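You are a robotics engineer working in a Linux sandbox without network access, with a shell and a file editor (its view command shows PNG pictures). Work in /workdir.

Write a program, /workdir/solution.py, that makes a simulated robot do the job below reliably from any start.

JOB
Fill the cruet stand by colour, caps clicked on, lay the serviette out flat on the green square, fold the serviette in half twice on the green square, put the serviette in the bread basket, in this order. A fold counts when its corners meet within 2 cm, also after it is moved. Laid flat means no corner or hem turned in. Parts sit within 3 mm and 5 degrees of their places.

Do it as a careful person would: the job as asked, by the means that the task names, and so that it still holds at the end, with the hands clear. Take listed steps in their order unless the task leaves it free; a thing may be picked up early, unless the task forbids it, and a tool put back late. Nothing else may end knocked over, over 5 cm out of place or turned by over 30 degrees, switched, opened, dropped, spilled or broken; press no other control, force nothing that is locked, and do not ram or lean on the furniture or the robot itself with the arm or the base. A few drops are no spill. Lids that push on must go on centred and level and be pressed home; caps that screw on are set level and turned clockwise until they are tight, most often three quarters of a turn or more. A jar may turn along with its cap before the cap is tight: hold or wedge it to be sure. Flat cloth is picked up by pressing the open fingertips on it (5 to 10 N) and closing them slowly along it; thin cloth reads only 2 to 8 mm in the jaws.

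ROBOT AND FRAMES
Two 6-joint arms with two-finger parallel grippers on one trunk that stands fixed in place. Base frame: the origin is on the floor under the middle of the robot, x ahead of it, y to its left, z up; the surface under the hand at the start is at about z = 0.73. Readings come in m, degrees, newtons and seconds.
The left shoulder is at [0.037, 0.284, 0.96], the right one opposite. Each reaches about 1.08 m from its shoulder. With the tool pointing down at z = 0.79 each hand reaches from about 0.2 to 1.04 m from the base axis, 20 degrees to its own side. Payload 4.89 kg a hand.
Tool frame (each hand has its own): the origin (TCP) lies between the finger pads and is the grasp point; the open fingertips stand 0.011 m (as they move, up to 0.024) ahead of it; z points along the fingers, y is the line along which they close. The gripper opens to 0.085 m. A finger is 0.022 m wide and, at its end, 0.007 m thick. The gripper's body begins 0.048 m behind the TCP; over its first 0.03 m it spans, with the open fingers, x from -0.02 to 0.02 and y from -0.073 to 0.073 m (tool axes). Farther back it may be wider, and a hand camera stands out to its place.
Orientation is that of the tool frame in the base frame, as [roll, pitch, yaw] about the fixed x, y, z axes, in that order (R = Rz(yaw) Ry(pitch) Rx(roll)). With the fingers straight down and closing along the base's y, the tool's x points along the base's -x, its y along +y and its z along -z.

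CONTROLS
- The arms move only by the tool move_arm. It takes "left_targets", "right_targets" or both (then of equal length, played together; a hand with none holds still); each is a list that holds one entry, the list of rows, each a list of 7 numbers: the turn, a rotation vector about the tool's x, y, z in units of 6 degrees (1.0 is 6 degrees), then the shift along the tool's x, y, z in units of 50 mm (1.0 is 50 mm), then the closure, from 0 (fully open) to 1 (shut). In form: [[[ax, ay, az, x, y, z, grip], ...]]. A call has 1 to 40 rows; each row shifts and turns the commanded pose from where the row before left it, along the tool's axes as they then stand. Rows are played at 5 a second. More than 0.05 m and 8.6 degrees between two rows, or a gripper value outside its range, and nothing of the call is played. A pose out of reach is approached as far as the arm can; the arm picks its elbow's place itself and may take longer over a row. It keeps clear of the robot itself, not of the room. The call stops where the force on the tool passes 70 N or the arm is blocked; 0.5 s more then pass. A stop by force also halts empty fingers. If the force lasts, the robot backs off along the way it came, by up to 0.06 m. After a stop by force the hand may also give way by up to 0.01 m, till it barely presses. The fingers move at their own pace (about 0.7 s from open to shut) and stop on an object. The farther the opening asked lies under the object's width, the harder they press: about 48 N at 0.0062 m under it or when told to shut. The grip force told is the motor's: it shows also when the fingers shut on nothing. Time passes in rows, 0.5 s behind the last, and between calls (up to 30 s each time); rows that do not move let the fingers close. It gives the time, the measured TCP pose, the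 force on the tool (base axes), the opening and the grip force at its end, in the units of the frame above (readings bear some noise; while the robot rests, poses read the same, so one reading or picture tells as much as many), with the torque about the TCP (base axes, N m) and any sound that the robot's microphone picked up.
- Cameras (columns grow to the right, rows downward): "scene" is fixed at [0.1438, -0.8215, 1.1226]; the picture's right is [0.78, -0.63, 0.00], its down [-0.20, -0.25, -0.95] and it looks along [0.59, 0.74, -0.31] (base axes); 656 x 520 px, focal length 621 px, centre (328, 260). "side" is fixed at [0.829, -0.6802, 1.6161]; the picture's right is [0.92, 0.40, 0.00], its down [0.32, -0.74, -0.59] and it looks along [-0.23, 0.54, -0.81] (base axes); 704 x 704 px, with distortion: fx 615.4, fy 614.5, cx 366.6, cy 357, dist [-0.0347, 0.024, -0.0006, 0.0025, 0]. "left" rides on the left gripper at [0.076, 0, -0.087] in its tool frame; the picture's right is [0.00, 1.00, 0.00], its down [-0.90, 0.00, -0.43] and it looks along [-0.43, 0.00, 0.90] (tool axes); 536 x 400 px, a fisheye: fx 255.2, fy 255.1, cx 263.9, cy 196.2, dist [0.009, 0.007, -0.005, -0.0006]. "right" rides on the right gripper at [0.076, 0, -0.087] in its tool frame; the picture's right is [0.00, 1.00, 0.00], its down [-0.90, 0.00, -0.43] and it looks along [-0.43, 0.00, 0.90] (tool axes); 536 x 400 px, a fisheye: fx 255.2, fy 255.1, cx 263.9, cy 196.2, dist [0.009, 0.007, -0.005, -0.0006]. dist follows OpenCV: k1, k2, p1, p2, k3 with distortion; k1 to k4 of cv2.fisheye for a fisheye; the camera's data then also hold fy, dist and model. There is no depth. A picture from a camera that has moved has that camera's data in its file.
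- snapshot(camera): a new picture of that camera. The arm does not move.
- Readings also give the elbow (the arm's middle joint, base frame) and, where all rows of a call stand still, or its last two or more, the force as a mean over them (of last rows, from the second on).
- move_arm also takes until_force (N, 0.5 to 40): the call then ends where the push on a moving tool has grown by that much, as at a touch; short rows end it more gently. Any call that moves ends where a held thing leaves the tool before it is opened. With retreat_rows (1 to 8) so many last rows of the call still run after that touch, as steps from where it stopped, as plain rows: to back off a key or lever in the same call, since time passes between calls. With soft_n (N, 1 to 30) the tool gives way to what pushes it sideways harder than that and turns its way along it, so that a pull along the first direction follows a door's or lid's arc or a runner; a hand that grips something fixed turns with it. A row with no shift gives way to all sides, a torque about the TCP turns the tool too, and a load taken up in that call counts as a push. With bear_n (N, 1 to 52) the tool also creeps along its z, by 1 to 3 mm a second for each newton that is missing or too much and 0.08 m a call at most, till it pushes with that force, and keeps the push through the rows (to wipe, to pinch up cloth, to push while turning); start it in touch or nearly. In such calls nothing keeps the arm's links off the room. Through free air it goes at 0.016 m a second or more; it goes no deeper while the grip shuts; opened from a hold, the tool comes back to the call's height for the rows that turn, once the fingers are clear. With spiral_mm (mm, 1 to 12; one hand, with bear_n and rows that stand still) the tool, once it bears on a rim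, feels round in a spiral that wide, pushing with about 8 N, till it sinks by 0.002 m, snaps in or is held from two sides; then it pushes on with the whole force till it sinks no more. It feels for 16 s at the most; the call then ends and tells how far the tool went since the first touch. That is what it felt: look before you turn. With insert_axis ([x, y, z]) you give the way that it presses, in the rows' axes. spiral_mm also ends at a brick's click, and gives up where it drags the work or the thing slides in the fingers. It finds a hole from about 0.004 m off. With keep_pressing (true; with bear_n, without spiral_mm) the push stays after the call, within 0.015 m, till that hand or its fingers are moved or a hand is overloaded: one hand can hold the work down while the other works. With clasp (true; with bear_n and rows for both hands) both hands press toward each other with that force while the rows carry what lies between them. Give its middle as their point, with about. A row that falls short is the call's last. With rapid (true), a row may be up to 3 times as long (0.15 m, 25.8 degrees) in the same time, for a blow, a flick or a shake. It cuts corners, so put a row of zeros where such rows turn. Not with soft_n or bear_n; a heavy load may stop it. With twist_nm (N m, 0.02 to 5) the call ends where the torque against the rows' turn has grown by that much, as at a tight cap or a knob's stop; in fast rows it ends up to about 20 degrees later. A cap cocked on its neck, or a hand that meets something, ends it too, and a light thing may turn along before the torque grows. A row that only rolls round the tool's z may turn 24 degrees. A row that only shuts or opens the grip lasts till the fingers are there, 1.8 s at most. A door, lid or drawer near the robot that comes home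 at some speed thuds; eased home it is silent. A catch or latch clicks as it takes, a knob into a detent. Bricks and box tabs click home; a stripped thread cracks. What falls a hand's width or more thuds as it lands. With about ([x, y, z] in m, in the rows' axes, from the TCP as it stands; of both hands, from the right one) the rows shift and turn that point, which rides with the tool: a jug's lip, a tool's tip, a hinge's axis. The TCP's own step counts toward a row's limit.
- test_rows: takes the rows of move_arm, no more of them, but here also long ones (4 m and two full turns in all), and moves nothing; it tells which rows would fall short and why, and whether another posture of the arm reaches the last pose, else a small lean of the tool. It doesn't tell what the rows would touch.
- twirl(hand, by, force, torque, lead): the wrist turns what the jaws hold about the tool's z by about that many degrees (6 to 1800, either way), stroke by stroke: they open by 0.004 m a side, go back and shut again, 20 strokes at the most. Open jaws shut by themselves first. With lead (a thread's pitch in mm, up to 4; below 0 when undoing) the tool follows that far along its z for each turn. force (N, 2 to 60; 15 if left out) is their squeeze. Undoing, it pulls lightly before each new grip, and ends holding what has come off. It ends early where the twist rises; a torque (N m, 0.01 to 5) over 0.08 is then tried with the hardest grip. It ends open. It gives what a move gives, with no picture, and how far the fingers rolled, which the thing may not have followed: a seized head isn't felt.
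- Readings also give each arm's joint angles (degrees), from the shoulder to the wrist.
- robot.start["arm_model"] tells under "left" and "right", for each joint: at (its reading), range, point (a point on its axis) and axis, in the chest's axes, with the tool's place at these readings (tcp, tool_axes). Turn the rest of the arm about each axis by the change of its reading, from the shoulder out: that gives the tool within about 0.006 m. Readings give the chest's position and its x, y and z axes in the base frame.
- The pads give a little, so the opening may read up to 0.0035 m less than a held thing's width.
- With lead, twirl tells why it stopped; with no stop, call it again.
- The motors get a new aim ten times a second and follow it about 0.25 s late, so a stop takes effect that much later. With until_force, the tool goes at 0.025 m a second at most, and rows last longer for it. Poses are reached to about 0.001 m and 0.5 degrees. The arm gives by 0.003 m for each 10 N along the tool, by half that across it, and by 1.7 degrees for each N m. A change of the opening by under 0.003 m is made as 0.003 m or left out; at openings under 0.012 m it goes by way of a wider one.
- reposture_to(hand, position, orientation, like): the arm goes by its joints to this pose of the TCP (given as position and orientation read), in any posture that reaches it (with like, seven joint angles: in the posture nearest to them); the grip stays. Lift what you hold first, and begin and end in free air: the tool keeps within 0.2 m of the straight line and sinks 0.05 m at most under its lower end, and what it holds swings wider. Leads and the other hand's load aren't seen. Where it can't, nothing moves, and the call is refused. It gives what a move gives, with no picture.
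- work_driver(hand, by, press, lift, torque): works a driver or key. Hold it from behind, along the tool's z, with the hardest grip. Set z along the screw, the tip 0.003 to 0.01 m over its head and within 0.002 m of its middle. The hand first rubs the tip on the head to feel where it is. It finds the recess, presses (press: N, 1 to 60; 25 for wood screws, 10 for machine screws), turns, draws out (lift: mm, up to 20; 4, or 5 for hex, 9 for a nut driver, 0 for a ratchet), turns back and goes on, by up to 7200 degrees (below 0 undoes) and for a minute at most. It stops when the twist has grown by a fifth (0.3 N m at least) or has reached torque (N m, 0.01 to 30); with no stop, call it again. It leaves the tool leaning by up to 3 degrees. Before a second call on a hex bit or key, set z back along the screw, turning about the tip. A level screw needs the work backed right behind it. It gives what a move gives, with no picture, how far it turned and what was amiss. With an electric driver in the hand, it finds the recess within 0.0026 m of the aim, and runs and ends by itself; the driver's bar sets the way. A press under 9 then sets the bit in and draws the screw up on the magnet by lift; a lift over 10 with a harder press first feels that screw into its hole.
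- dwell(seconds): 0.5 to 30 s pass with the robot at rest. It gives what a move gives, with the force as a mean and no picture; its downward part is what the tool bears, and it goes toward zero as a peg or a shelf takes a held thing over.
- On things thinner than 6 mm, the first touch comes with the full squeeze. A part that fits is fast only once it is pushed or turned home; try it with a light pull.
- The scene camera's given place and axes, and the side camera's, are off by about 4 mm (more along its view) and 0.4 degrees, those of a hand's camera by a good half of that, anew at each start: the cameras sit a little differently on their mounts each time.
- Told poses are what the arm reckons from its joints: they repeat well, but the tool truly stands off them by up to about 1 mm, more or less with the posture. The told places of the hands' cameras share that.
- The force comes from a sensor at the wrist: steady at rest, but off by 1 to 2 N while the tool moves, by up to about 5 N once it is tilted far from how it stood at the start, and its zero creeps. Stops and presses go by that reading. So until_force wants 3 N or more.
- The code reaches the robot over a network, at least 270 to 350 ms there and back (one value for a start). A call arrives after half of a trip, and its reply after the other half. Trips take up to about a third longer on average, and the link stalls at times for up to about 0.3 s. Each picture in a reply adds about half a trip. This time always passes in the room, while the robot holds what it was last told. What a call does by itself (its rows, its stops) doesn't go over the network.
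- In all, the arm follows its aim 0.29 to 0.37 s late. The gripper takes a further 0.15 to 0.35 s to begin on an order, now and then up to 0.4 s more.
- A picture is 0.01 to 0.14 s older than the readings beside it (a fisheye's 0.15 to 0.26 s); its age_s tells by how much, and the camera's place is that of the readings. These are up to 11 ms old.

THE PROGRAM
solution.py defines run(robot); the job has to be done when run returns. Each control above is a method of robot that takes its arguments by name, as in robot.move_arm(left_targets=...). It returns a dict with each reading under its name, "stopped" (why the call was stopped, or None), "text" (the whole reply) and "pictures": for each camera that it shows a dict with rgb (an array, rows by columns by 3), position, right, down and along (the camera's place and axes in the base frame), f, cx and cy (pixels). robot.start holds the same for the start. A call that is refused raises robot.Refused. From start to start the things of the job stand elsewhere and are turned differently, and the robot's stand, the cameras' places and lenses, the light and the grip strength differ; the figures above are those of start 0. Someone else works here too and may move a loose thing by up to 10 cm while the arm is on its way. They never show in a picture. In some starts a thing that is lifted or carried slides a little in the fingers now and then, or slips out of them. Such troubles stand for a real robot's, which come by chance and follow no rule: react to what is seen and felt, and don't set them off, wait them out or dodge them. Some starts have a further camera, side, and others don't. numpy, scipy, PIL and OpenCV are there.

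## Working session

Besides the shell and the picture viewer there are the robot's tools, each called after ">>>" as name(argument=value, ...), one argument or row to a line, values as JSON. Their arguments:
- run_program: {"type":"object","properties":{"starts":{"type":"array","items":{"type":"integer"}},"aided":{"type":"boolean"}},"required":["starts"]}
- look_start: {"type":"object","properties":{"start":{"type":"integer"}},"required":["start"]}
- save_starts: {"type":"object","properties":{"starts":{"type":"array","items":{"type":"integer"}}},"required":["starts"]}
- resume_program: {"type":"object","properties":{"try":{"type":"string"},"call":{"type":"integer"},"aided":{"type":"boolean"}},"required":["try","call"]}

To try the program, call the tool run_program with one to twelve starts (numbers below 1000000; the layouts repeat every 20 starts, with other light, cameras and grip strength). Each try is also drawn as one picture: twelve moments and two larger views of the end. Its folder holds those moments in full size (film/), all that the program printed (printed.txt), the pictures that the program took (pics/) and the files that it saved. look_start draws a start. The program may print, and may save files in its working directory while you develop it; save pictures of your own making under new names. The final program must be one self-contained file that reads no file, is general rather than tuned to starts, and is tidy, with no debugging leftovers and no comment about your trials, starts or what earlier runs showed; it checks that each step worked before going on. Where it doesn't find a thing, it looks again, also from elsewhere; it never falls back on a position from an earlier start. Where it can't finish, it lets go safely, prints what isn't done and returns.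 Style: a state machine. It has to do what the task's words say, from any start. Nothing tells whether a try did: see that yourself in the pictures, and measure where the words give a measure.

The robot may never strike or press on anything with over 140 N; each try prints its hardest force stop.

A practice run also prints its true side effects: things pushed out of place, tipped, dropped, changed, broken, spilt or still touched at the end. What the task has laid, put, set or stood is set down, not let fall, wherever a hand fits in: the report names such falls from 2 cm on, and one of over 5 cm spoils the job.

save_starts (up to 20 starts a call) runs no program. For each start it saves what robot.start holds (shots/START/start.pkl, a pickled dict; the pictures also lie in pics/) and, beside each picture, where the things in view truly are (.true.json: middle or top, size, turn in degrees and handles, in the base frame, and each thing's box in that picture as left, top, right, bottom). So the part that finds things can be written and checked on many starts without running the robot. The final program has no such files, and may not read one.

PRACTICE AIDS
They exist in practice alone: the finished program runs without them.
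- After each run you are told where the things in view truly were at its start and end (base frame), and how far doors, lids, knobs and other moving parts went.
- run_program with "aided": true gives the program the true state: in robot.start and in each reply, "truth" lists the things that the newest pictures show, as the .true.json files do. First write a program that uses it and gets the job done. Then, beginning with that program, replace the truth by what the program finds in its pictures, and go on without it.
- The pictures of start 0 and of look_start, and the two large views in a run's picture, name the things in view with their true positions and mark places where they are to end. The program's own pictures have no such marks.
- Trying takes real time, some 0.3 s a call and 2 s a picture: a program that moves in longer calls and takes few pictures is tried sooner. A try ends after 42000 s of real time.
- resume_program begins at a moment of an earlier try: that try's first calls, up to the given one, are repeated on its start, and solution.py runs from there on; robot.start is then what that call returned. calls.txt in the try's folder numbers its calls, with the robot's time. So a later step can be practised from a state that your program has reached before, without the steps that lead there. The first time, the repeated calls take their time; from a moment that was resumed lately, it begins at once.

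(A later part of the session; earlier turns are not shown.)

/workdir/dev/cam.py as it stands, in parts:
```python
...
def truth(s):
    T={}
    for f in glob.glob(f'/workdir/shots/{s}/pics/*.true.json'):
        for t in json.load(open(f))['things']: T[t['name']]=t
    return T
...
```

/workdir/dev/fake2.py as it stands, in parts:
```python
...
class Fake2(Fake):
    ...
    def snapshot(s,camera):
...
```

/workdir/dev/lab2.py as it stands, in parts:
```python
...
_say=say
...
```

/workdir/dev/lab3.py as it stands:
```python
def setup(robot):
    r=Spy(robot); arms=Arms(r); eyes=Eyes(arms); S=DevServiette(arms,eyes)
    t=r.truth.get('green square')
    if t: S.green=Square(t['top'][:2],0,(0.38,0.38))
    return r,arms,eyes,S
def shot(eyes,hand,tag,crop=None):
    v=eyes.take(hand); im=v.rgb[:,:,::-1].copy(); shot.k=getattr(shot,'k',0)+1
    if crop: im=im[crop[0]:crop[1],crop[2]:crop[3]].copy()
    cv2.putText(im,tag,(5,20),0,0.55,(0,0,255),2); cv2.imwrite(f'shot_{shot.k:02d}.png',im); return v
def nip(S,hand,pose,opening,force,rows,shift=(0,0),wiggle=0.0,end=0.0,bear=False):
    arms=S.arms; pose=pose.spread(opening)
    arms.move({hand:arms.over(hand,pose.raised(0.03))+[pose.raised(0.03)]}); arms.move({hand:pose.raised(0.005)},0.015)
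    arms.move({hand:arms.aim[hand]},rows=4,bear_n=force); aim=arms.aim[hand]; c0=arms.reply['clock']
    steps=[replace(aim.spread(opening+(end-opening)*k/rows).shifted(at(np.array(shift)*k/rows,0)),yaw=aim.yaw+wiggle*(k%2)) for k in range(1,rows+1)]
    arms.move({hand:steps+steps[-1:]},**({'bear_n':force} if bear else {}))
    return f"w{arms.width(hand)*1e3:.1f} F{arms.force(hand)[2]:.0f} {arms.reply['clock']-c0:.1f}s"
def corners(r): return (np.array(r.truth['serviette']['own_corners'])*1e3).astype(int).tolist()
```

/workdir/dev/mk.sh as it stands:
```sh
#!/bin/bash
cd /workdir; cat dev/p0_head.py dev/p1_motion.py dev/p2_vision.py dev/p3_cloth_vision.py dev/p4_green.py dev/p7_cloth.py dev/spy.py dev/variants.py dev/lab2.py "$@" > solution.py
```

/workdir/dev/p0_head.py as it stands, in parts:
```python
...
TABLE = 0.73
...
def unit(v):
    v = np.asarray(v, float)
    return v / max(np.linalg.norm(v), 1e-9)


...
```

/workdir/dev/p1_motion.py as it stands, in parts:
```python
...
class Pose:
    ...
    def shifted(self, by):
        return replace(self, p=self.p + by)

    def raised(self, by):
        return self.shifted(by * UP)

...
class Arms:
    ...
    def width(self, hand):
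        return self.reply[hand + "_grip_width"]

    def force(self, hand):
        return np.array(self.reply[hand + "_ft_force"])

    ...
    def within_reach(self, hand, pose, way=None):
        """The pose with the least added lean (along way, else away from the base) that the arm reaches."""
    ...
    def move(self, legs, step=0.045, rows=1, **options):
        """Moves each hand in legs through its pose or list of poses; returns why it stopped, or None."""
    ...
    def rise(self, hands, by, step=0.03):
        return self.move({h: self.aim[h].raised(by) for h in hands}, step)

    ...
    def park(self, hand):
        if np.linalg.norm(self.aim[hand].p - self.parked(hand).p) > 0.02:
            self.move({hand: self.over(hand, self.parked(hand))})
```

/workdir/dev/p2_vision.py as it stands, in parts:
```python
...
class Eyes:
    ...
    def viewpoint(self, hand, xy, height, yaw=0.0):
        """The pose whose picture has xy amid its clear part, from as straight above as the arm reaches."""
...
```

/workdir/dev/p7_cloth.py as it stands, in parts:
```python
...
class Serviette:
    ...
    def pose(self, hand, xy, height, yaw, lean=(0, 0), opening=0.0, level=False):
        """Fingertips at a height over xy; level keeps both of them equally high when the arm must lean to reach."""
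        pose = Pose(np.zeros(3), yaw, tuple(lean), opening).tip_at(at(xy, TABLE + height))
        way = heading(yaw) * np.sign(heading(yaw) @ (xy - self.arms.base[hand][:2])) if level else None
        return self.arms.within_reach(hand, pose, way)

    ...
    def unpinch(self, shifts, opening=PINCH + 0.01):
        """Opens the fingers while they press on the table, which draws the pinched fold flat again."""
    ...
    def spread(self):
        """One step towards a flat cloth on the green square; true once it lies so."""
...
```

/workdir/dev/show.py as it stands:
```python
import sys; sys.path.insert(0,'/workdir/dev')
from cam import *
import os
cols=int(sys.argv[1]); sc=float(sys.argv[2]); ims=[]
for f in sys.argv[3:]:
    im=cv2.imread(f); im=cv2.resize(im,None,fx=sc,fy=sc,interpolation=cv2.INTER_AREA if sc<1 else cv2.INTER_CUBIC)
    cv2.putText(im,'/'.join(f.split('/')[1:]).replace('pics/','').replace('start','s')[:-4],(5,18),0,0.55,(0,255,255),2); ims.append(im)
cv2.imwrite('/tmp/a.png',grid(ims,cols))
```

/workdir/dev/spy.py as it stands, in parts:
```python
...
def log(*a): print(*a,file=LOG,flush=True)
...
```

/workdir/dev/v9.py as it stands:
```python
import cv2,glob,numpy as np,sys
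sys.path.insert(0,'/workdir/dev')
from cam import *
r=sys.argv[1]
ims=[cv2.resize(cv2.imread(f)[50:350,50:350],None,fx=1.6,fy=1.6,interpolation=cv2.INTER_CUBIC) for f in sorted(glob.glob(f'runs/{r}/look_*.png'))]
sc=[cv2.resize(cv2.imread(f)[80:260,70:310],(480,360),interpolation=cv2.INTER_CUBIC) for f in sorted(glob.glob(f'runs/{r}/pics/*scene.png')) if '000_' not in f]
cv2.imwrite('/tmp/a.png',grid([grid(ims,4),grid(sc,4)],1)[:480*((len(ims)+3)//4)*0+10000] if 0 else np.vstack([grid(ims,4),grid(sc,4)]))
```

View /tmp/a.png

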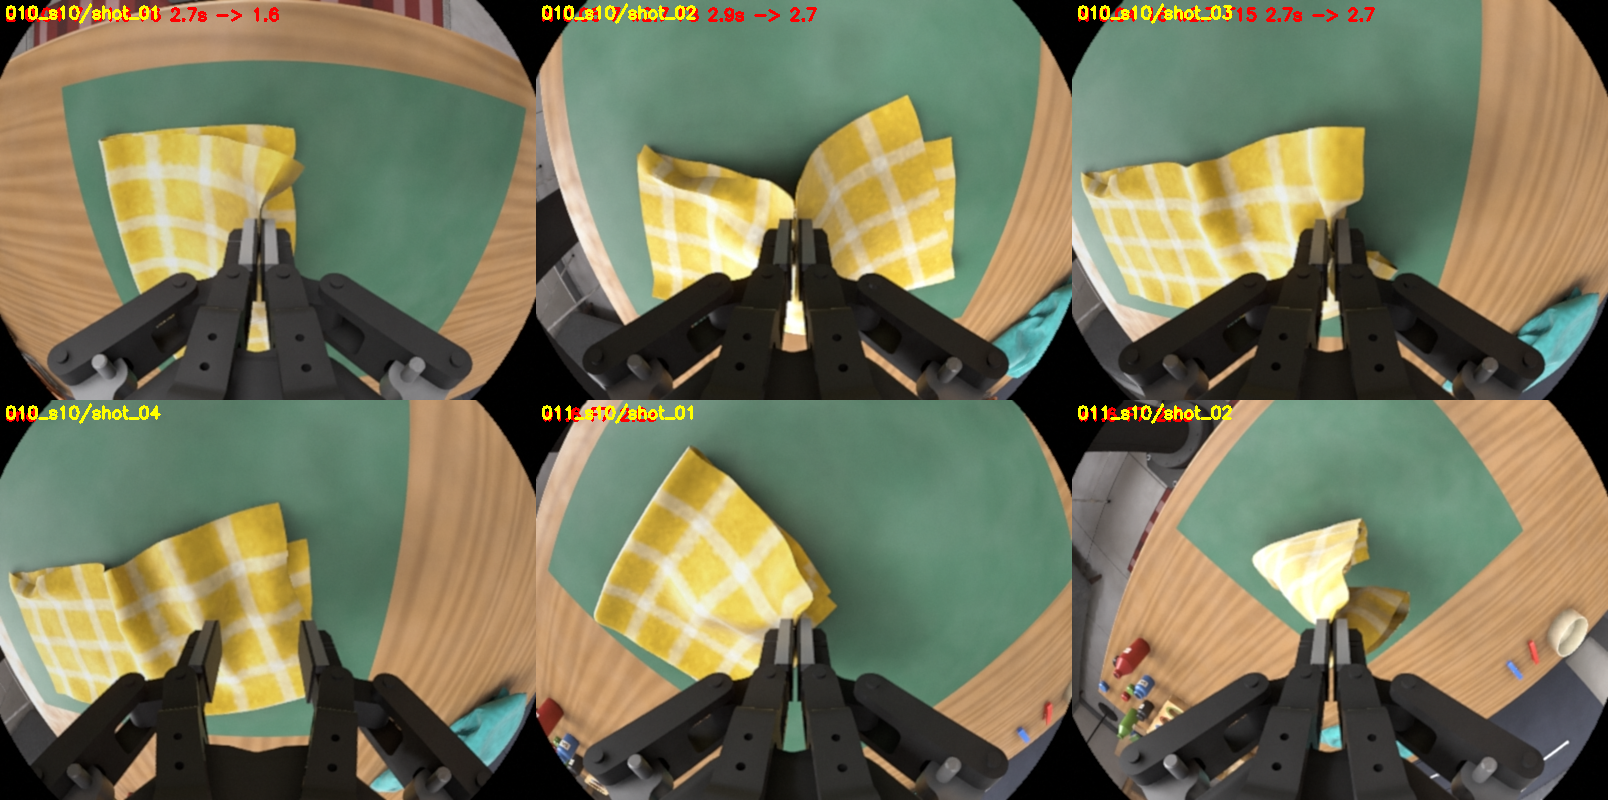

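```bash
cd /workdir; cat > dev/e6.py <<'EOF'
def run(robot):
    global V
    V=dict(close='plain')
    r,arms,eyes,S=setup(robot); C=np.array(r.truth['serviette']['own_corners']); _say(corners(r))
    q=C[:,:2].mean(0); inward=unit([-1,-1])
    for op,f,d in ((0.06,16,0.045),):
        res=nip(S,'left',S.pose('left',q+inward*d,0,-45),op,f,10,wiggle=1.0)
        arms.rise(['left'],0.03,0.015); shot(eyes,'left',res); _say(res,corners(r))
        arms.rise(['left'],-0.025,0.015); S.unpinch({'left':np.zeros(2)},op); shot(eyes,'left','put back'); _say(corners(r))
    for op,f,d in ((0.045,25,0.04),):
        q=np.array(r.truth['serviette']['own_corners'])[:,:2].mean(0)
        res=nip(S,'left',S.pose('left',q+inward*d,0,-45),op,f,10,wiggle=1.0)
        arms.rise(['left'],0.03,0.015); shot(eyes,'left',res); _say(res,corners(r))
        arms.rise(['left'],0.2,0.03); shot(eyes,'left',res); r.snapshot(camera='scene'); _say(arms.width('left'),corners(r))
EOF
dev/mk.sh dev/lab3.py dev/e6.py; cd /tmp/w; python3 /workdir/dev/fake2.py 10 | tail -1
```

```text
w1.6 F0 0.0s [[638, 20, 731], [585, -64, 733], [690, -204, 731], [784, -48, 731]]Traceback (most recent call last):
  File "/workdir/dev/fake2.py", line 27, in <module>
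    S.run(Fake2(int(sys.argv[1])))
    ~~~~~^^^^^^^^^^^^^^^^^^^^^^^^^
  File "/workdir/solution.py", line 914, in run
    arms.rise(['left'],0.2,0.03); shot(eyes,'left',res); r.snapshot(camera='scene'); _say(arms.width('left'),corners(r))
                                                         ~~~~~~~~~~^^^^^^^^^^^^^^^^
  File "/workdir/solution.py", line 853, in f
    rep=getattr(s.r,name)(**k); s.n+=1; s.note(rep); c=rep.get('clock',s.clock)
  File "/workdir/dev/fake2.py", line 15, in snapshot
    p=dict(s.start['pictures'][camera]); P,R=s.T[camera]
                                             ~~~^^^^^^^^
KeyError: 'scene'
```

>>> resume_program(
  try="009_start10",
  call=98,
  aided=true,
)

```text
start 10: the program ran to its end; ended at 338 s after 20 calls; force stops 0; side effects: cr serviette is still touched; picture: runs/012_start10/film.png
truly, at the start (base frame, m): cruet stand middle [0.702, -0.417, 0.742], turned -90.0 degrees; oil cruet middle [0.612, -0.517, 0.78], turned 85.0 degrees; vinegar cruet middle [0.557, -0.21, 0.78], turned -101.0 degrees; salt cruet middle [0.605, -0.306, 0.757], turned -139.0 degrees; pepper cruet middle [0.634, -0.41, 0.757], turned -93.0 degrees; oil cap middle [0.575, -0.392, 0.739], turned 124.0 degrees; vinegar cap middle [0.567, -0.454, 0.739], turned -59.0 degrees; salt cap middle [0.493, -0.504, 0.739], turned -33.0 degrees; pepper cap middle [0.518, -0.327, 0.739], turned -32.0 degrees; serviette middle [0.666, -0.072, 0.746], its own corners [[0.638, 0.02, 0.731], [0.585, -0.064, 0.733], [0.69, -0.204, 0.731], [0.784, -0.048, 0.731]], 35% lying open; green square top [0.7, 0.25, 0.73], turned -90.0 degrees; basket top [0.852, -0.431, 0.734], turned -90.0 degrees; bread basket middle [0.852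, -0.431, 0.75], turned -90.0 degrees
truly, at the end (base frame, m): cruet stand middle [0.702, -0.417, 0.742], turned -90.0 degrees; oil cruet middle [0.612, -0.517, 0.78], turned 85.0 degrees; vinegar cruet middle [0.557, -0.21, 0.78], turned -101.0 degrees; salt cruet middle [0.605, -0.306, 0.757], turned -139.0 degrees; pepper cruet middle [0.634, -0.41, 0.757], turned -93.0 degrees; oil cap middle [0.575, -0.392, 0.739], turned 124.0 degrees; vinegar cap middle [0.567, -0.454, 0.739], turned -59.0 degrees; salt cap middle [0.493, -0.504, 0.739], turned -33.0 degrees; pepper cap middle [0.518, -0.327, 0.739], turned -32.0 degrees; serviette middle [0.681, 0.206, 0.861], its own corners [[0.707, 0.211, 0.939], [0.662, 0.281, 0.76], [0.694, 0.278, 0.742], [0.713, 0.211, 0.936]], 11% lying open; green square top [0.7, 0.25, 0.73], turned -90.0 degrees; basket top [0.852, -0.431, 0.734], turned -90.0 degrees
[[727, 242, 731], [718, 235, 731], [727, 228, 731], [730, 229, 733]]
w5.1 F16 3.2s [[706, 211, 740], [701, 225, 731], [706, 217, 731], [707, 209, 740]]
[[725, 230, 733], [717, 236, 731], [723, 228, 732], [726, 223, 733]]
w3.9 F24 3.3s [[708, 212, 741], [714, 232, 731], [724, 224, 733], [712, 211, 736]]
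0.0027 [[707, 211, 939], [652, 282, 760], [698, 276, 742], [713, 211, 936]]
```

```bash
cd /workdir; python3 dev/show.py 4 0.8 runs/012_start10/shot_0*.png
```

```text
(no output)
```

View /tmp/a.png

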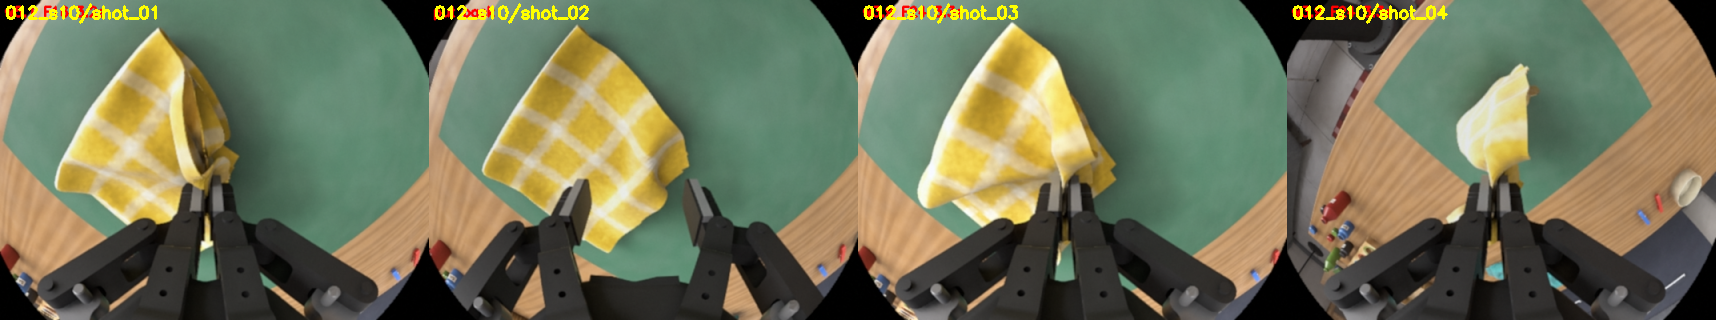

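```bash
cd /workdir; cat >> dev/lab3.py <<'EOF'
def rel(r):
    C=np.array(r.truth['serviette']['own_corners']); D=np.linalg.norm(C[:,None]-C,axis=-1).max()
    return f"spread {D*1e3:.0f} "+str(np.round((C-C.mean(0))*1e3).astype(int).tolist()).replace(' ','')+f" at {C.mean(0).round(3)} top {r.truth['serviette']['top_z']}"
EOF
cat > dev/e6.py <<'EOF'
def run(robot):
    global V
    V=dict(close='plain')
    r,arms,eyes,S=setup(robot); _say(rel(r)); arms.park('left')
    op=0.046
    res=nip(S,'right',S.pose('right',np.array([0.58-0.012+op/2,0.172]),0,-90+180,level=True,opening=op),op,6,10,(op/2,0))
    arms.rise(['right'],0.05,0.015); shot(eyes,'right',res); _say(res,rel(r))
    B=np.array([0.852,-0.431]); rim=B[1]+0.1; P=lambda y,z:S.pose('right',np.array([B[0],rim+y]),z-TABLE,180)
    P=lambda y,z:S.pose('right',np.array([B[0],rim+y]),z-TABLE,0)
    arms.move({'right':[arms.within_reach('right',arms.aim['right'].raised(0.15)),P(0.14,0.93),P(0.06,0.885)]},0.03); r.snapshot(camera='scene'); shot(eyes,'right','hang'); _say(arms.width('right'),rel(r))
    arms.move({'right':[P(0.04,0.88),P(-0.03,0.85),P(-0.08,0.79),P(-0.125,0.755),P(-0.15,0.74)]},0.015); shot(eyes,'right','laid'); _say(rel(r),arms.force('right'))
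    arms.move({'right':arms.aim['right'].spread(0.02)},rows=1); arms.move({'right':[arms.aim['right'].shifted(np.array([0,-0.01,0.015])),arms.aim['right'].shifted(np.array([0,-0.012,0.06]))]},0.01)
    arms.move({'right':eyes.viewpoint('right',B,0.25)}); shot(eyes,'right','end'); _say(rel(r))
EOF
dev/mk.sh dev/lab3.py dev/e6.py; cd /tmp/w; sed -i 's/        p=dict(s.start\[.pictures.\]\[camera\]); P,R=s.T\[camera\]/        if camera not in s.T: return dict(s.rep,pictures={camera:s.start["pictures"][camera]},text="")\n&/' /workdir/dev/fake2.py; python3 /workdir/dev/fake2.py 10 | tail -1; grep '^#' log.txt | cut -c1-100
```

```text
spread 230 [[-36,94,0],[-89,10,2],[16,-130,0],[110,26,0]] at [ 0.674 -0.074  0.731] top 0.782
#1 t0 c0.0 mv   L[0.48, 0.6199, 1.06] F[0.0, 0.0, 0.0] w0.04 
#2 t0 c0.0 mv   R[0.591, 0.172, 0.7811] F[0.0, 0.0, 0.0] w0.046 
#3 t0 c0.0 mv   R[0.591, 0.172, 0.7561] F[0.0, 0.0, 0.0] w0.046 
#4 t0 c0.0 mv {'bear_n': 6}  R[0.591, 0.172, 0.7561] F[0.0, 0.0, 0.0] w0.046 
#5 t0 c0.0 mv   R[0.614, 0.172, 0.7588] F[0.0, 0.0, 0.0] w0.0016 
#6 t0 c0.0 mv   R[0.614, 0.172, 0.8088] F[0.0, 0.0, 0.0] w0.0016 
#7 t0 c0.0 snapshot {'camera': 'right'}  
#8 t0 c0.0 mv   R[0.852, -0.271, 0.9088] F[0.0, 0.0, 0.0] w0.0016 
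#9 t0 c0.0 snapshot {'camera': 'scene'}  
#10 t0 c0.0 snapshot {'camera': 'right'}  
#11 t0 c0.0 mv   R[0.852, -0.481, 0.7638] F[0.0, 0.0, 0.0] w0.0016 
#12 t0 c0.0 snapshot {'camera': 'right'}  
#13 t0 c0.0 mv   R[0.852, -0.481, 0.7638] F[0.0, 0.0, 0.0] w0.020000000000000007 
#14 t0 c0.0 mv   R[0.852, -0.493, 0.8238] F[0.0, 0.0, 0.0] w0.020000000000000007 
#15 t0 c0.0 mv   R[0.9168, -0.431, 0.8844] F[0.0, 0.0, 0.0] w0.085 
#16 t0 c0.0 snapshot {'camera': 'right'}  
```

>>> resume_program(
  try="009_start10",
  call=98,
  aided=true,
)

```text
start 10: the program ran to its end; ended at 339 s after 16 calls; force stops 0; side effects: none; picture: runs/013_start10/film.png
truly, at the start (base frame, m): cruet stand middle [0.702, -0.417, 0.742], turned -90.0 degrees; oil cruet middle [0.612, -0.517, 0.78], turned 85.0 degrees; vinegar cruet middle [0.557, -0.21, 0.78], turned -101.0 degrees; salt cruet middle [0.605, -0.306, 0.757], turned -139.0 degrees; pepper cruet middle [0.634, -0.41, 0.757], turned -93.0 degrees; oil cap middle [0.575, -0.392, 0.739], turned 124.0 degrees; vinegar cap middle [0.567, -0.454, 0.739], turned -59.0 degrees; salt cap middle [0.493, -0.504, 0.739], turned -33.0 degrees; pepper cap middle [0.518, -0.327, 0.739], turned -32.0 degrees; serviette middle [0.666, -0.072, 0.746], its own corners [[0.638, 0.02, 0.731], [0.585, -0.064, 0.733], [0.69, -0.204, 0.731], [0.784, -0.048, 0.731]], 35% lying open; green square top [0.7, 0.25, 0.73], turned -90.0 degrees; basket top [0.852, -0.431, 0.734], turned -90.0 degrees; bread basket middle [0.852, -0.431, 0.75], turned -90.0 degrees
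truly, at the end (base frame, m): cruet stand middle [0.702, -0.417, 0.742], turned -90.0 degrees; oil cruet middle [0.612, -0.517, 0.78], turned 85.0 degrees; vinegar cruet middle [0.557, -0.21, 0.78], turned -101.0 degrees; salt cruet middle [0.605, -0.306, 0.757], turned -139.0 degrees; pepper cruet middle [0.634, -0.41, 0.757], turned -93.0 degrees; oil cap middle [0.575, -0.392, 0.739], turned 124.0 degrees; vinegar cap middle [0.567, -0.454, 0.739], turned -59.0 degrees; salt cap middle [0.493, -0.504, 0.739], turned -33.0 degrees; pepper cap middle [0.518, -0.327, 0.739], turned -32.0 degrees; serviette middle [0.847, -0.419, 0.738], its own corners [[0.926, -0.356, 0.735], [0.918, -0.349, 0.738], [0.916, -0.351, 0.737], [0.913, -0.351, 0.735]], 25% lying open; green square top [0.7, 0.25, 0.73], turned -90.0 degrees; basket top [0.852, -0.431, 0.734], turned -90.0 degrees; bread basket middle [0.852, -0.431, 0.75], turned -90.0 degrees; folded t-shirt middle [1.11, -0.426, 0.761], turned 91.0 degrees; folded t-shirt middle [1.1, -0.43, 0.74], turned 89.0 degrees
spread 14 [[2,9,-1],[-7,2,-1],[2,-5,-1],[5,-4,1]] at [0.725 0.233 0.732] top 0.753
w3.5 F6 3.1s spread 15 [[2,9,-1],[-8,1,-1],[2,-6,-1],[5,-5,1]] at [0.727 0.233 0.732] top 0.793
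0.0035 spread 32 [[7,-13,2],[-2,18,0],[-3,4,-1],[-4,-8,-2]] at [ 0.912 -0.266  0.754] top 0.9
spread 14 [[8,-4,-1],[0,3,2],[-2,1,1],[-5,1,-1]] at [ 0.918 -0.352  0.736] top 0.766 [-0.4  0.8  1.7]
spread 14 [[8,-4,-1],[0,3,2],[-2,1,1],[-5,1,-1]] at [ 0.918 -0.352  0.736] top 0.759
```

```bash
cd /workdir; python3 dev/show.py 4 0.9 runs/013_start10/shot_0*.png
```

```text
(no output)
```

View /tmp/a.png

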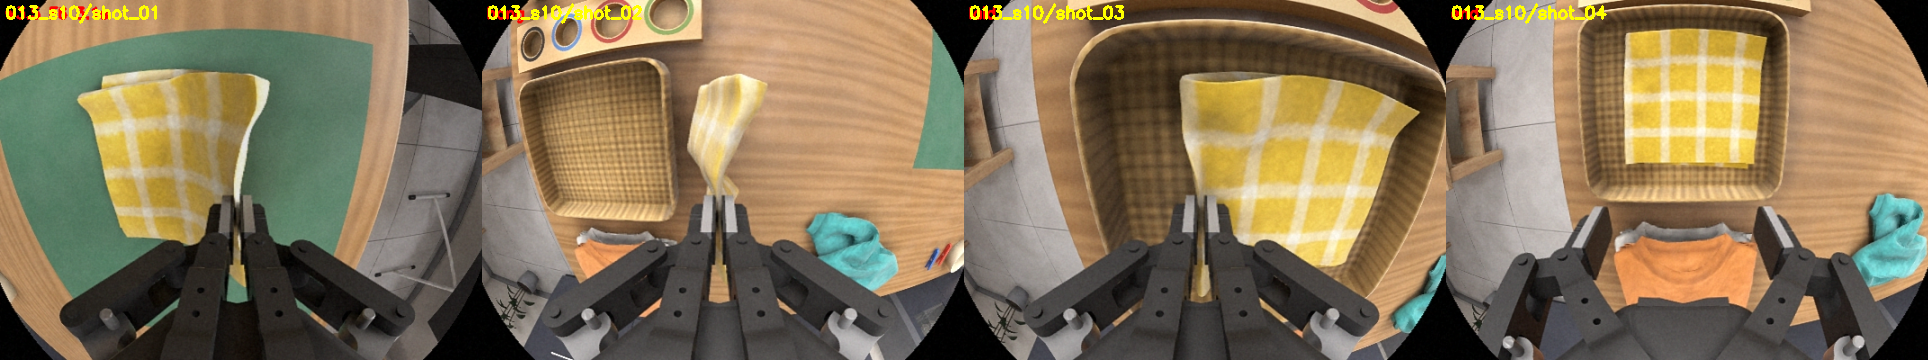

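```bash
cd /workdir; for s in 0 2 4; do echo == $s; grep -B4 -E '^P (left|right) 0.0 ' runs/009_start$s/log.txt | cut -c1-170 | head -14; done; python3 dev/show.py 5 0.9 runs/009_start0/look_09.png runs/009_start2/look_03.png runs/009_start2/look_05.png runs/009_start4/look_06.png runs/009_start6/look_02.png; grep -E '^LOOK' runs/009_start8/log.txt runs/009_start6/log.txt | sed 's/np.float64//g' | cut -c1-330 | grep -E ' s[34] '
```

```text
== 0
#100 t1646 c191.8 mv {'bear_n': 7}  L[0.7036, 0.3818, 0.7555] F[-1.1, -0.6, 6.9] w0.0024
P left 0.0024 6.9
#101 t1670 c192.9 mv   R[0.4813, 0.2911, 0.7554] F[0.5, -0.2, 0.7] w0.0396
#102 t1750 c196.8 mv {'bear_n': 7}  R[0.4819, 0.2916, 0.7551] F[1.1, -2.1, 7.5] w0.0
P right 0.0 7.5
#103 t1790 c198.7 mv   R[0.4813, 0.2914, 0.7817] F[0.9, -0.6, 0.0] w0.04
#104 t1814 c199.9 mv   R[0.4814, 0.2914, 0.7549] F[1.1, -1.0, 0.4] w0.04
#105 t1892 c203.6 mv {'bear_n': 10}  R[0.4825, 0.2924, 0.7555] F[0.9, 0.8, 10.3] w0.0
P right 0.0 10.3
== 2
P left 0.002 6.8
#43 t722 c81.3 mv   R[0.7582, -0.1836, 0.7553] F[-0.5, 0.2, -0.1] w0.04
#44 t757 c83.1 mv {'bear_n': 7}  R[0.7586, -0.1834, 0.7548] F[-1.7, 0.0, 6.1] w0.04
#45 t860 c88.0 mv   R[0.7587, -0.183, 0.7562] F[-1.2, 1.9, 5.3] w0.0
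P right 0.0 5.3
#46 t904 c90.0 mv   R[0.7582, -0.1833, 0.7814] F[-0.1, -0.2, -0.6] w0.04
#47 t929 c91.2 mv   R[0.7582, -0.1835, 0.755] F[-0.4, 0.3, 1.9] w0.04
#48 t968 c93.0 mv {'bear_n': 10}  R[0.7585, -0.1833, 0.7548] F[-2.5, 0.0, 10.1] w0.0403
#49 t1074 c97.8 mv   R[0.7589, -0.1834, 0.7562] F[0.2, 0.5, 8.9] w0.0
P right 0.0 8.9
== 4
#68 t986 c128.7 mv   L[0.3746, 0.329, 0.7818] F[0.1, 0.3, 0.0] w0.0399 R[0.4558, 0.1074, 0.7816] F[-0.3, -0.4, 0.1] w0.0399
#69 t996 c130.0 mv   L[0.3745, 0.3291, 0.7555] F[-0.1, -0.1, 0.7] w0.0399 R[0.4554, 0.1072, 0.755] F[0.3, -0.9, 1.0] w0.0399
#70 t1011 c131.2 mv   L[0.3746, 0.3291, 0.7555] F[0.2, -0.4, 0.4] w0.0399
#71 t1201 c142.1 mv {'bear_n': 7}  L[0.3747, 0.3289, 0.7553] F[0.8, 0.1, 7.7] w0.0
P left 0.0 7.7
#72 t1230 c143.9 mv   L[0.3743, 0.3289, 0.7833] F[-0.1, -0.4, 0.1] w0.0399
#73 t1242 c145.1 mv   L[0.375, 0.3284, 0.7557] F[0.2, 0.2, 0.1] w0.0399
#74 t1332 c150.8 mv {'bear_n': 10}  L[0.3751, 0.3282, 0.7563] F[0.5, -0.4, 1.7] w0.0
P left 0.0 1.7
runs/009_start8/log.txt:LOOK 4 s3 A0.0889 4 2 [([0.439, 0.134], (0.9), 0.003, [0.026, 0.033]), ([0.735, 0.108], (0.79), 0.0, [0.026, 0.034]), ([0.746, 0.412], (0.89), 0.002, [0.034, 0.022]), ([0.453, 0.434], (0.92), 0.001, [0.034, 0.033])]
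runs/009_start6/log.txt:LOOK 4 s3 A0.0613 2 1 [([0.591, 0.495], (0.89), -0.001, [0.024, 0.034]), ([0.379, 0.294], (0.93), 0.0, [0.026, 0.024])]
runs/009_start6/log.txt:LOOK 5 s4 A0.0826 4 3 [([0.447, 0.097], (0.86), 0.001, [0.024, 0.023]), ([0.735, 0.095], (0.92), 0.0, [0.033, 0.024]), ([0.735, 0.371], (0.84), 0.001, [0.02, 0.033]), ([0.445, 0.389], (0.92), 0.002, [0.024, 0.033])]
```

View /tmp/a.png

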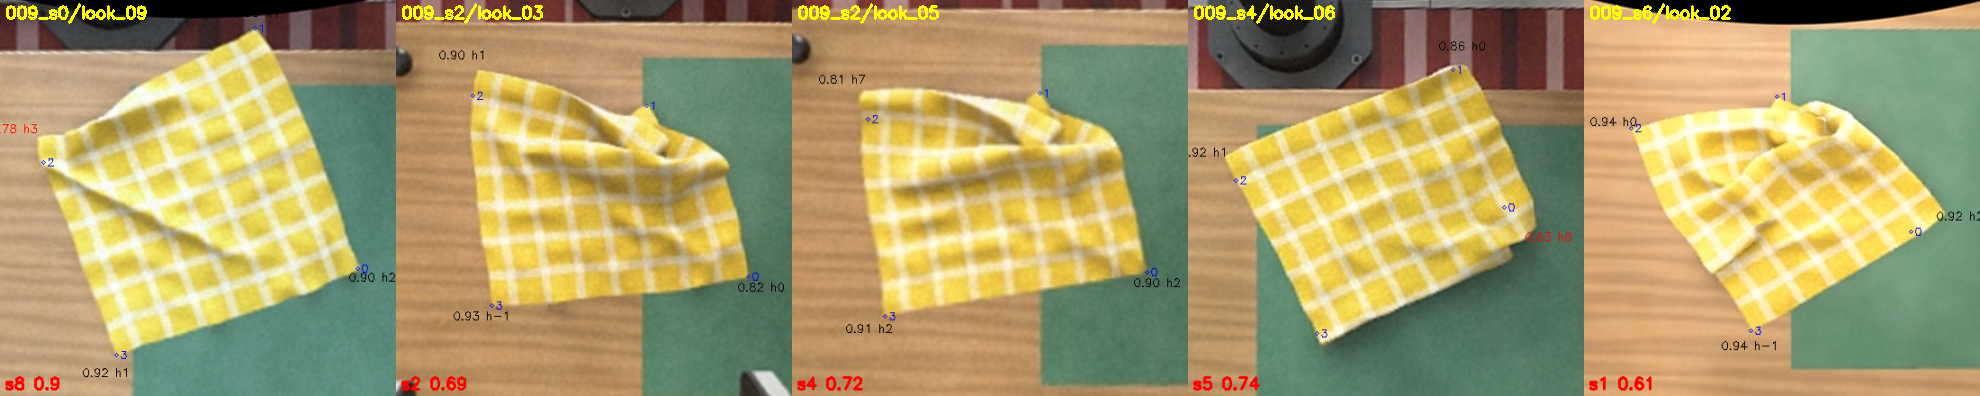

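```bash
cd /workdir; cat > dev/signed.py <<'EOF'
import sys,re,ast,numpy as np
run=sys.argv[1]
for s in sys.argv[2:]:
    L=open(f'runs/{run}_start{s}/log.txt').read().split('\n'); out=[]; prev=None
    for i,l in enumerate(L):
        if l.startswith('LOOK'): tag=l.split()[2]
        if l.startswith('TRUE'):
            C=np.array(ast.literal_eval(l[l.index('[['):l.index(']]')+2]))*1e3; D=np.linalg.norm(C[:,None]-C,axis=-1)
            if tag=='half' and prev is not None and ptag not in('half','quarter','basket'):
                o=np.argsort(prev[:,0]); near=sorted(o[:2],key=lambda k:prev[k,1]); far=sorted(o[2:],key=lambda k:prev[k,1])
                out.append(f"\n   flat {popen} | top-bottom near {(C[near[1]]-C[near[0]])[:2].round().astype(int)} far {(C[far[1]]-C[far[0]])[:2].round().astype(int)}")
            if tag=='quarter' and ptag=='half':
                ref=C[near[1]]; out.append(f"| vs L4: L1 {(C[far[1]]-ref)[:2].round().astype(int)} L2 {(C[far[0]]-ref)[:2].round().astype(int)} L3 {(C[near[0]]-ref)[:2].round().astype(int)} spread {D.max():.0f}")
            if tag=='basket': out.append(f"| basket {D.max():.0f}")
            prev=C; ptag=tag; popen=l.split()[1]
    print(s,' '.join(out).lstrip('\n'))
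EOF
python3 dev/signed.py 009 1 4 7 10 2 5 8 11 3 6 9
```

```text
1    flat 0.99 | top-bottom near [-6 14] far [-4  9] | vs L4: L1 [6 7] L2 [11  1] L3 [ 11 -12] spread 20 | basket 21
4    flat 0.94 | top-bottom near [ 4 12] far [12 26] | vs L4: L1 [11 -1] L2 [  1 -23] L3 [ 9 -7] spread 25 | basket 30
7    flat 0.88 | top-bottom near [11 67] far [-3 11] | vs L4: L1 [ 26 -24] L2 [  69 -162] L3 [ -18 -147] spread 176 | basket 157
10    flat 1.0 | top-bottom near [ 3 11] far [4 7] | vs L4: L1 [9 7] L2 [12 -6] L3 [ 9 -7] spread 14 | basket 61
2    flat 0.91 | top-bottom near [12  2] far [7 1] | vs L4: L1 [8 7] L2 [ 35 -46] L3 [ 38 -44] spread 59 | basket 84
5    flat 0.94 | top-bottom near [-2  1] far [-9  7] | vs L4: L1 [7 2] L2 [ 31 -33] L3 [-18 -49] spread 57 | basket 149
8    flat 0.95 | top-bottom near [-16   9] far [-2  4] | vs L4: L1 [-24   4] L2 [  31 -156] L3 [ -78 -114] spread 169 | basket 171
11    flat 0.92 | top-bottom near [ 9 16] far [10 -1] | vs L4: L1 [19  4] L2 [  43 -134] L3 [ -58 -118] spread 144 | basket 159
3    flat 0.9 | top-bottom near [ 2 38] far [-24   1] | vs L4: L1 [ 13 -17] L2 [ 20 -68] L3 [ 13 -77] spread 78 | basket 169
6    flat 0.94 | top-bottom near [-15   7] far [-13  29] | vs L4: L1 [ 5 20] L2 [ 52 -64] L3 [ 50 -74] spread 104 | basket 146
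9    flat 0.93 | top-bottom near [7 5] far [29 22] | vs L4: L1 [7 2] L2 [ 26 -68] L3 [ -4 -54] spread 76 | basket 145
```

```bash
cd /workdir; grep -n "bear_n" dev/e3.py dev/lab.py dev/e4.py dev/v9.py | cut -c1-220; grep -h "bear_n" runs/003_start2/printed.txt runs/004_start9/printed.txt runs/002_start0/printed.txt | cut -c1-330 | head -12
```

```text
dev/e3.py:53:        a.move(**{h:[a.aim[h]]*3+[a.aim[h].opened(w*(1-k/4)) for k in range(1,5)] for h in P},bear_n=7)
dev/lab.py:58:        s.a.move(**{h:P},rows=3,bear_n=force,keep_pressing=True)
dev/lab.py:64:            a.move(**{h:P},rows=2,bear_n=force)
dev/lab.py:65:            a.move(**{h:a.aim[h].shifted(Q.p-P.p)},step=step,bear_n=force)
dev/lab.py:74:            p=a.aim[h]; a.move(**{h:[p]*3+[p.spread(w*(1-k/rows)) for k in range(1,rows+1)]},bear_n=force)
dev/lab.py:79:        a.move(**{h:[p]*3+[p.spread(w*k/rows) for k in range(1,rows+1)]},bear_n=force)
dev/lab.py:84:        a.move(**{h:P},rows=3,bear_n=force)
dev/lab.py:85:        a.move(**{h:a.aim[h].shifted(at(p1-p0,0))},step=step,bear_n=force)
#4 t164 c15.2 mv {'bear_n': 7}  L[0.6088, -0.0542, 0.7567] F[-1.1, 1.3, 7.2] w0.0085
#11 t488 c45.9 mv {'bear_n': 7}  L[0.5824, 0.0937, 0.757] F[-0.5, -0.3, 6.5] w0.002 R[0.6728, -0.0293, 0.7575] F[0.4, 0.6, 6.5] w0.002
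#21 t766 c73.1 mv {'bear_n': 7}  L[0.7201, 0.3113, 0.7553] F[-0.6, -0.5, 6.4] w0.0015 R[0.7289, 0.0459, 0.7552] F[1.0, 0.5, 7.1] w0.0013
#31 t1141 c114.9 mv {'bear_n': 7}  L[0.5502, 0.2922, 0.7557] F[0.7, -0.1, 1.8] w0.002 R[0.5326, 0.0444, 0.7554] F[0.0, -1.3, 9.3] w0.002
```

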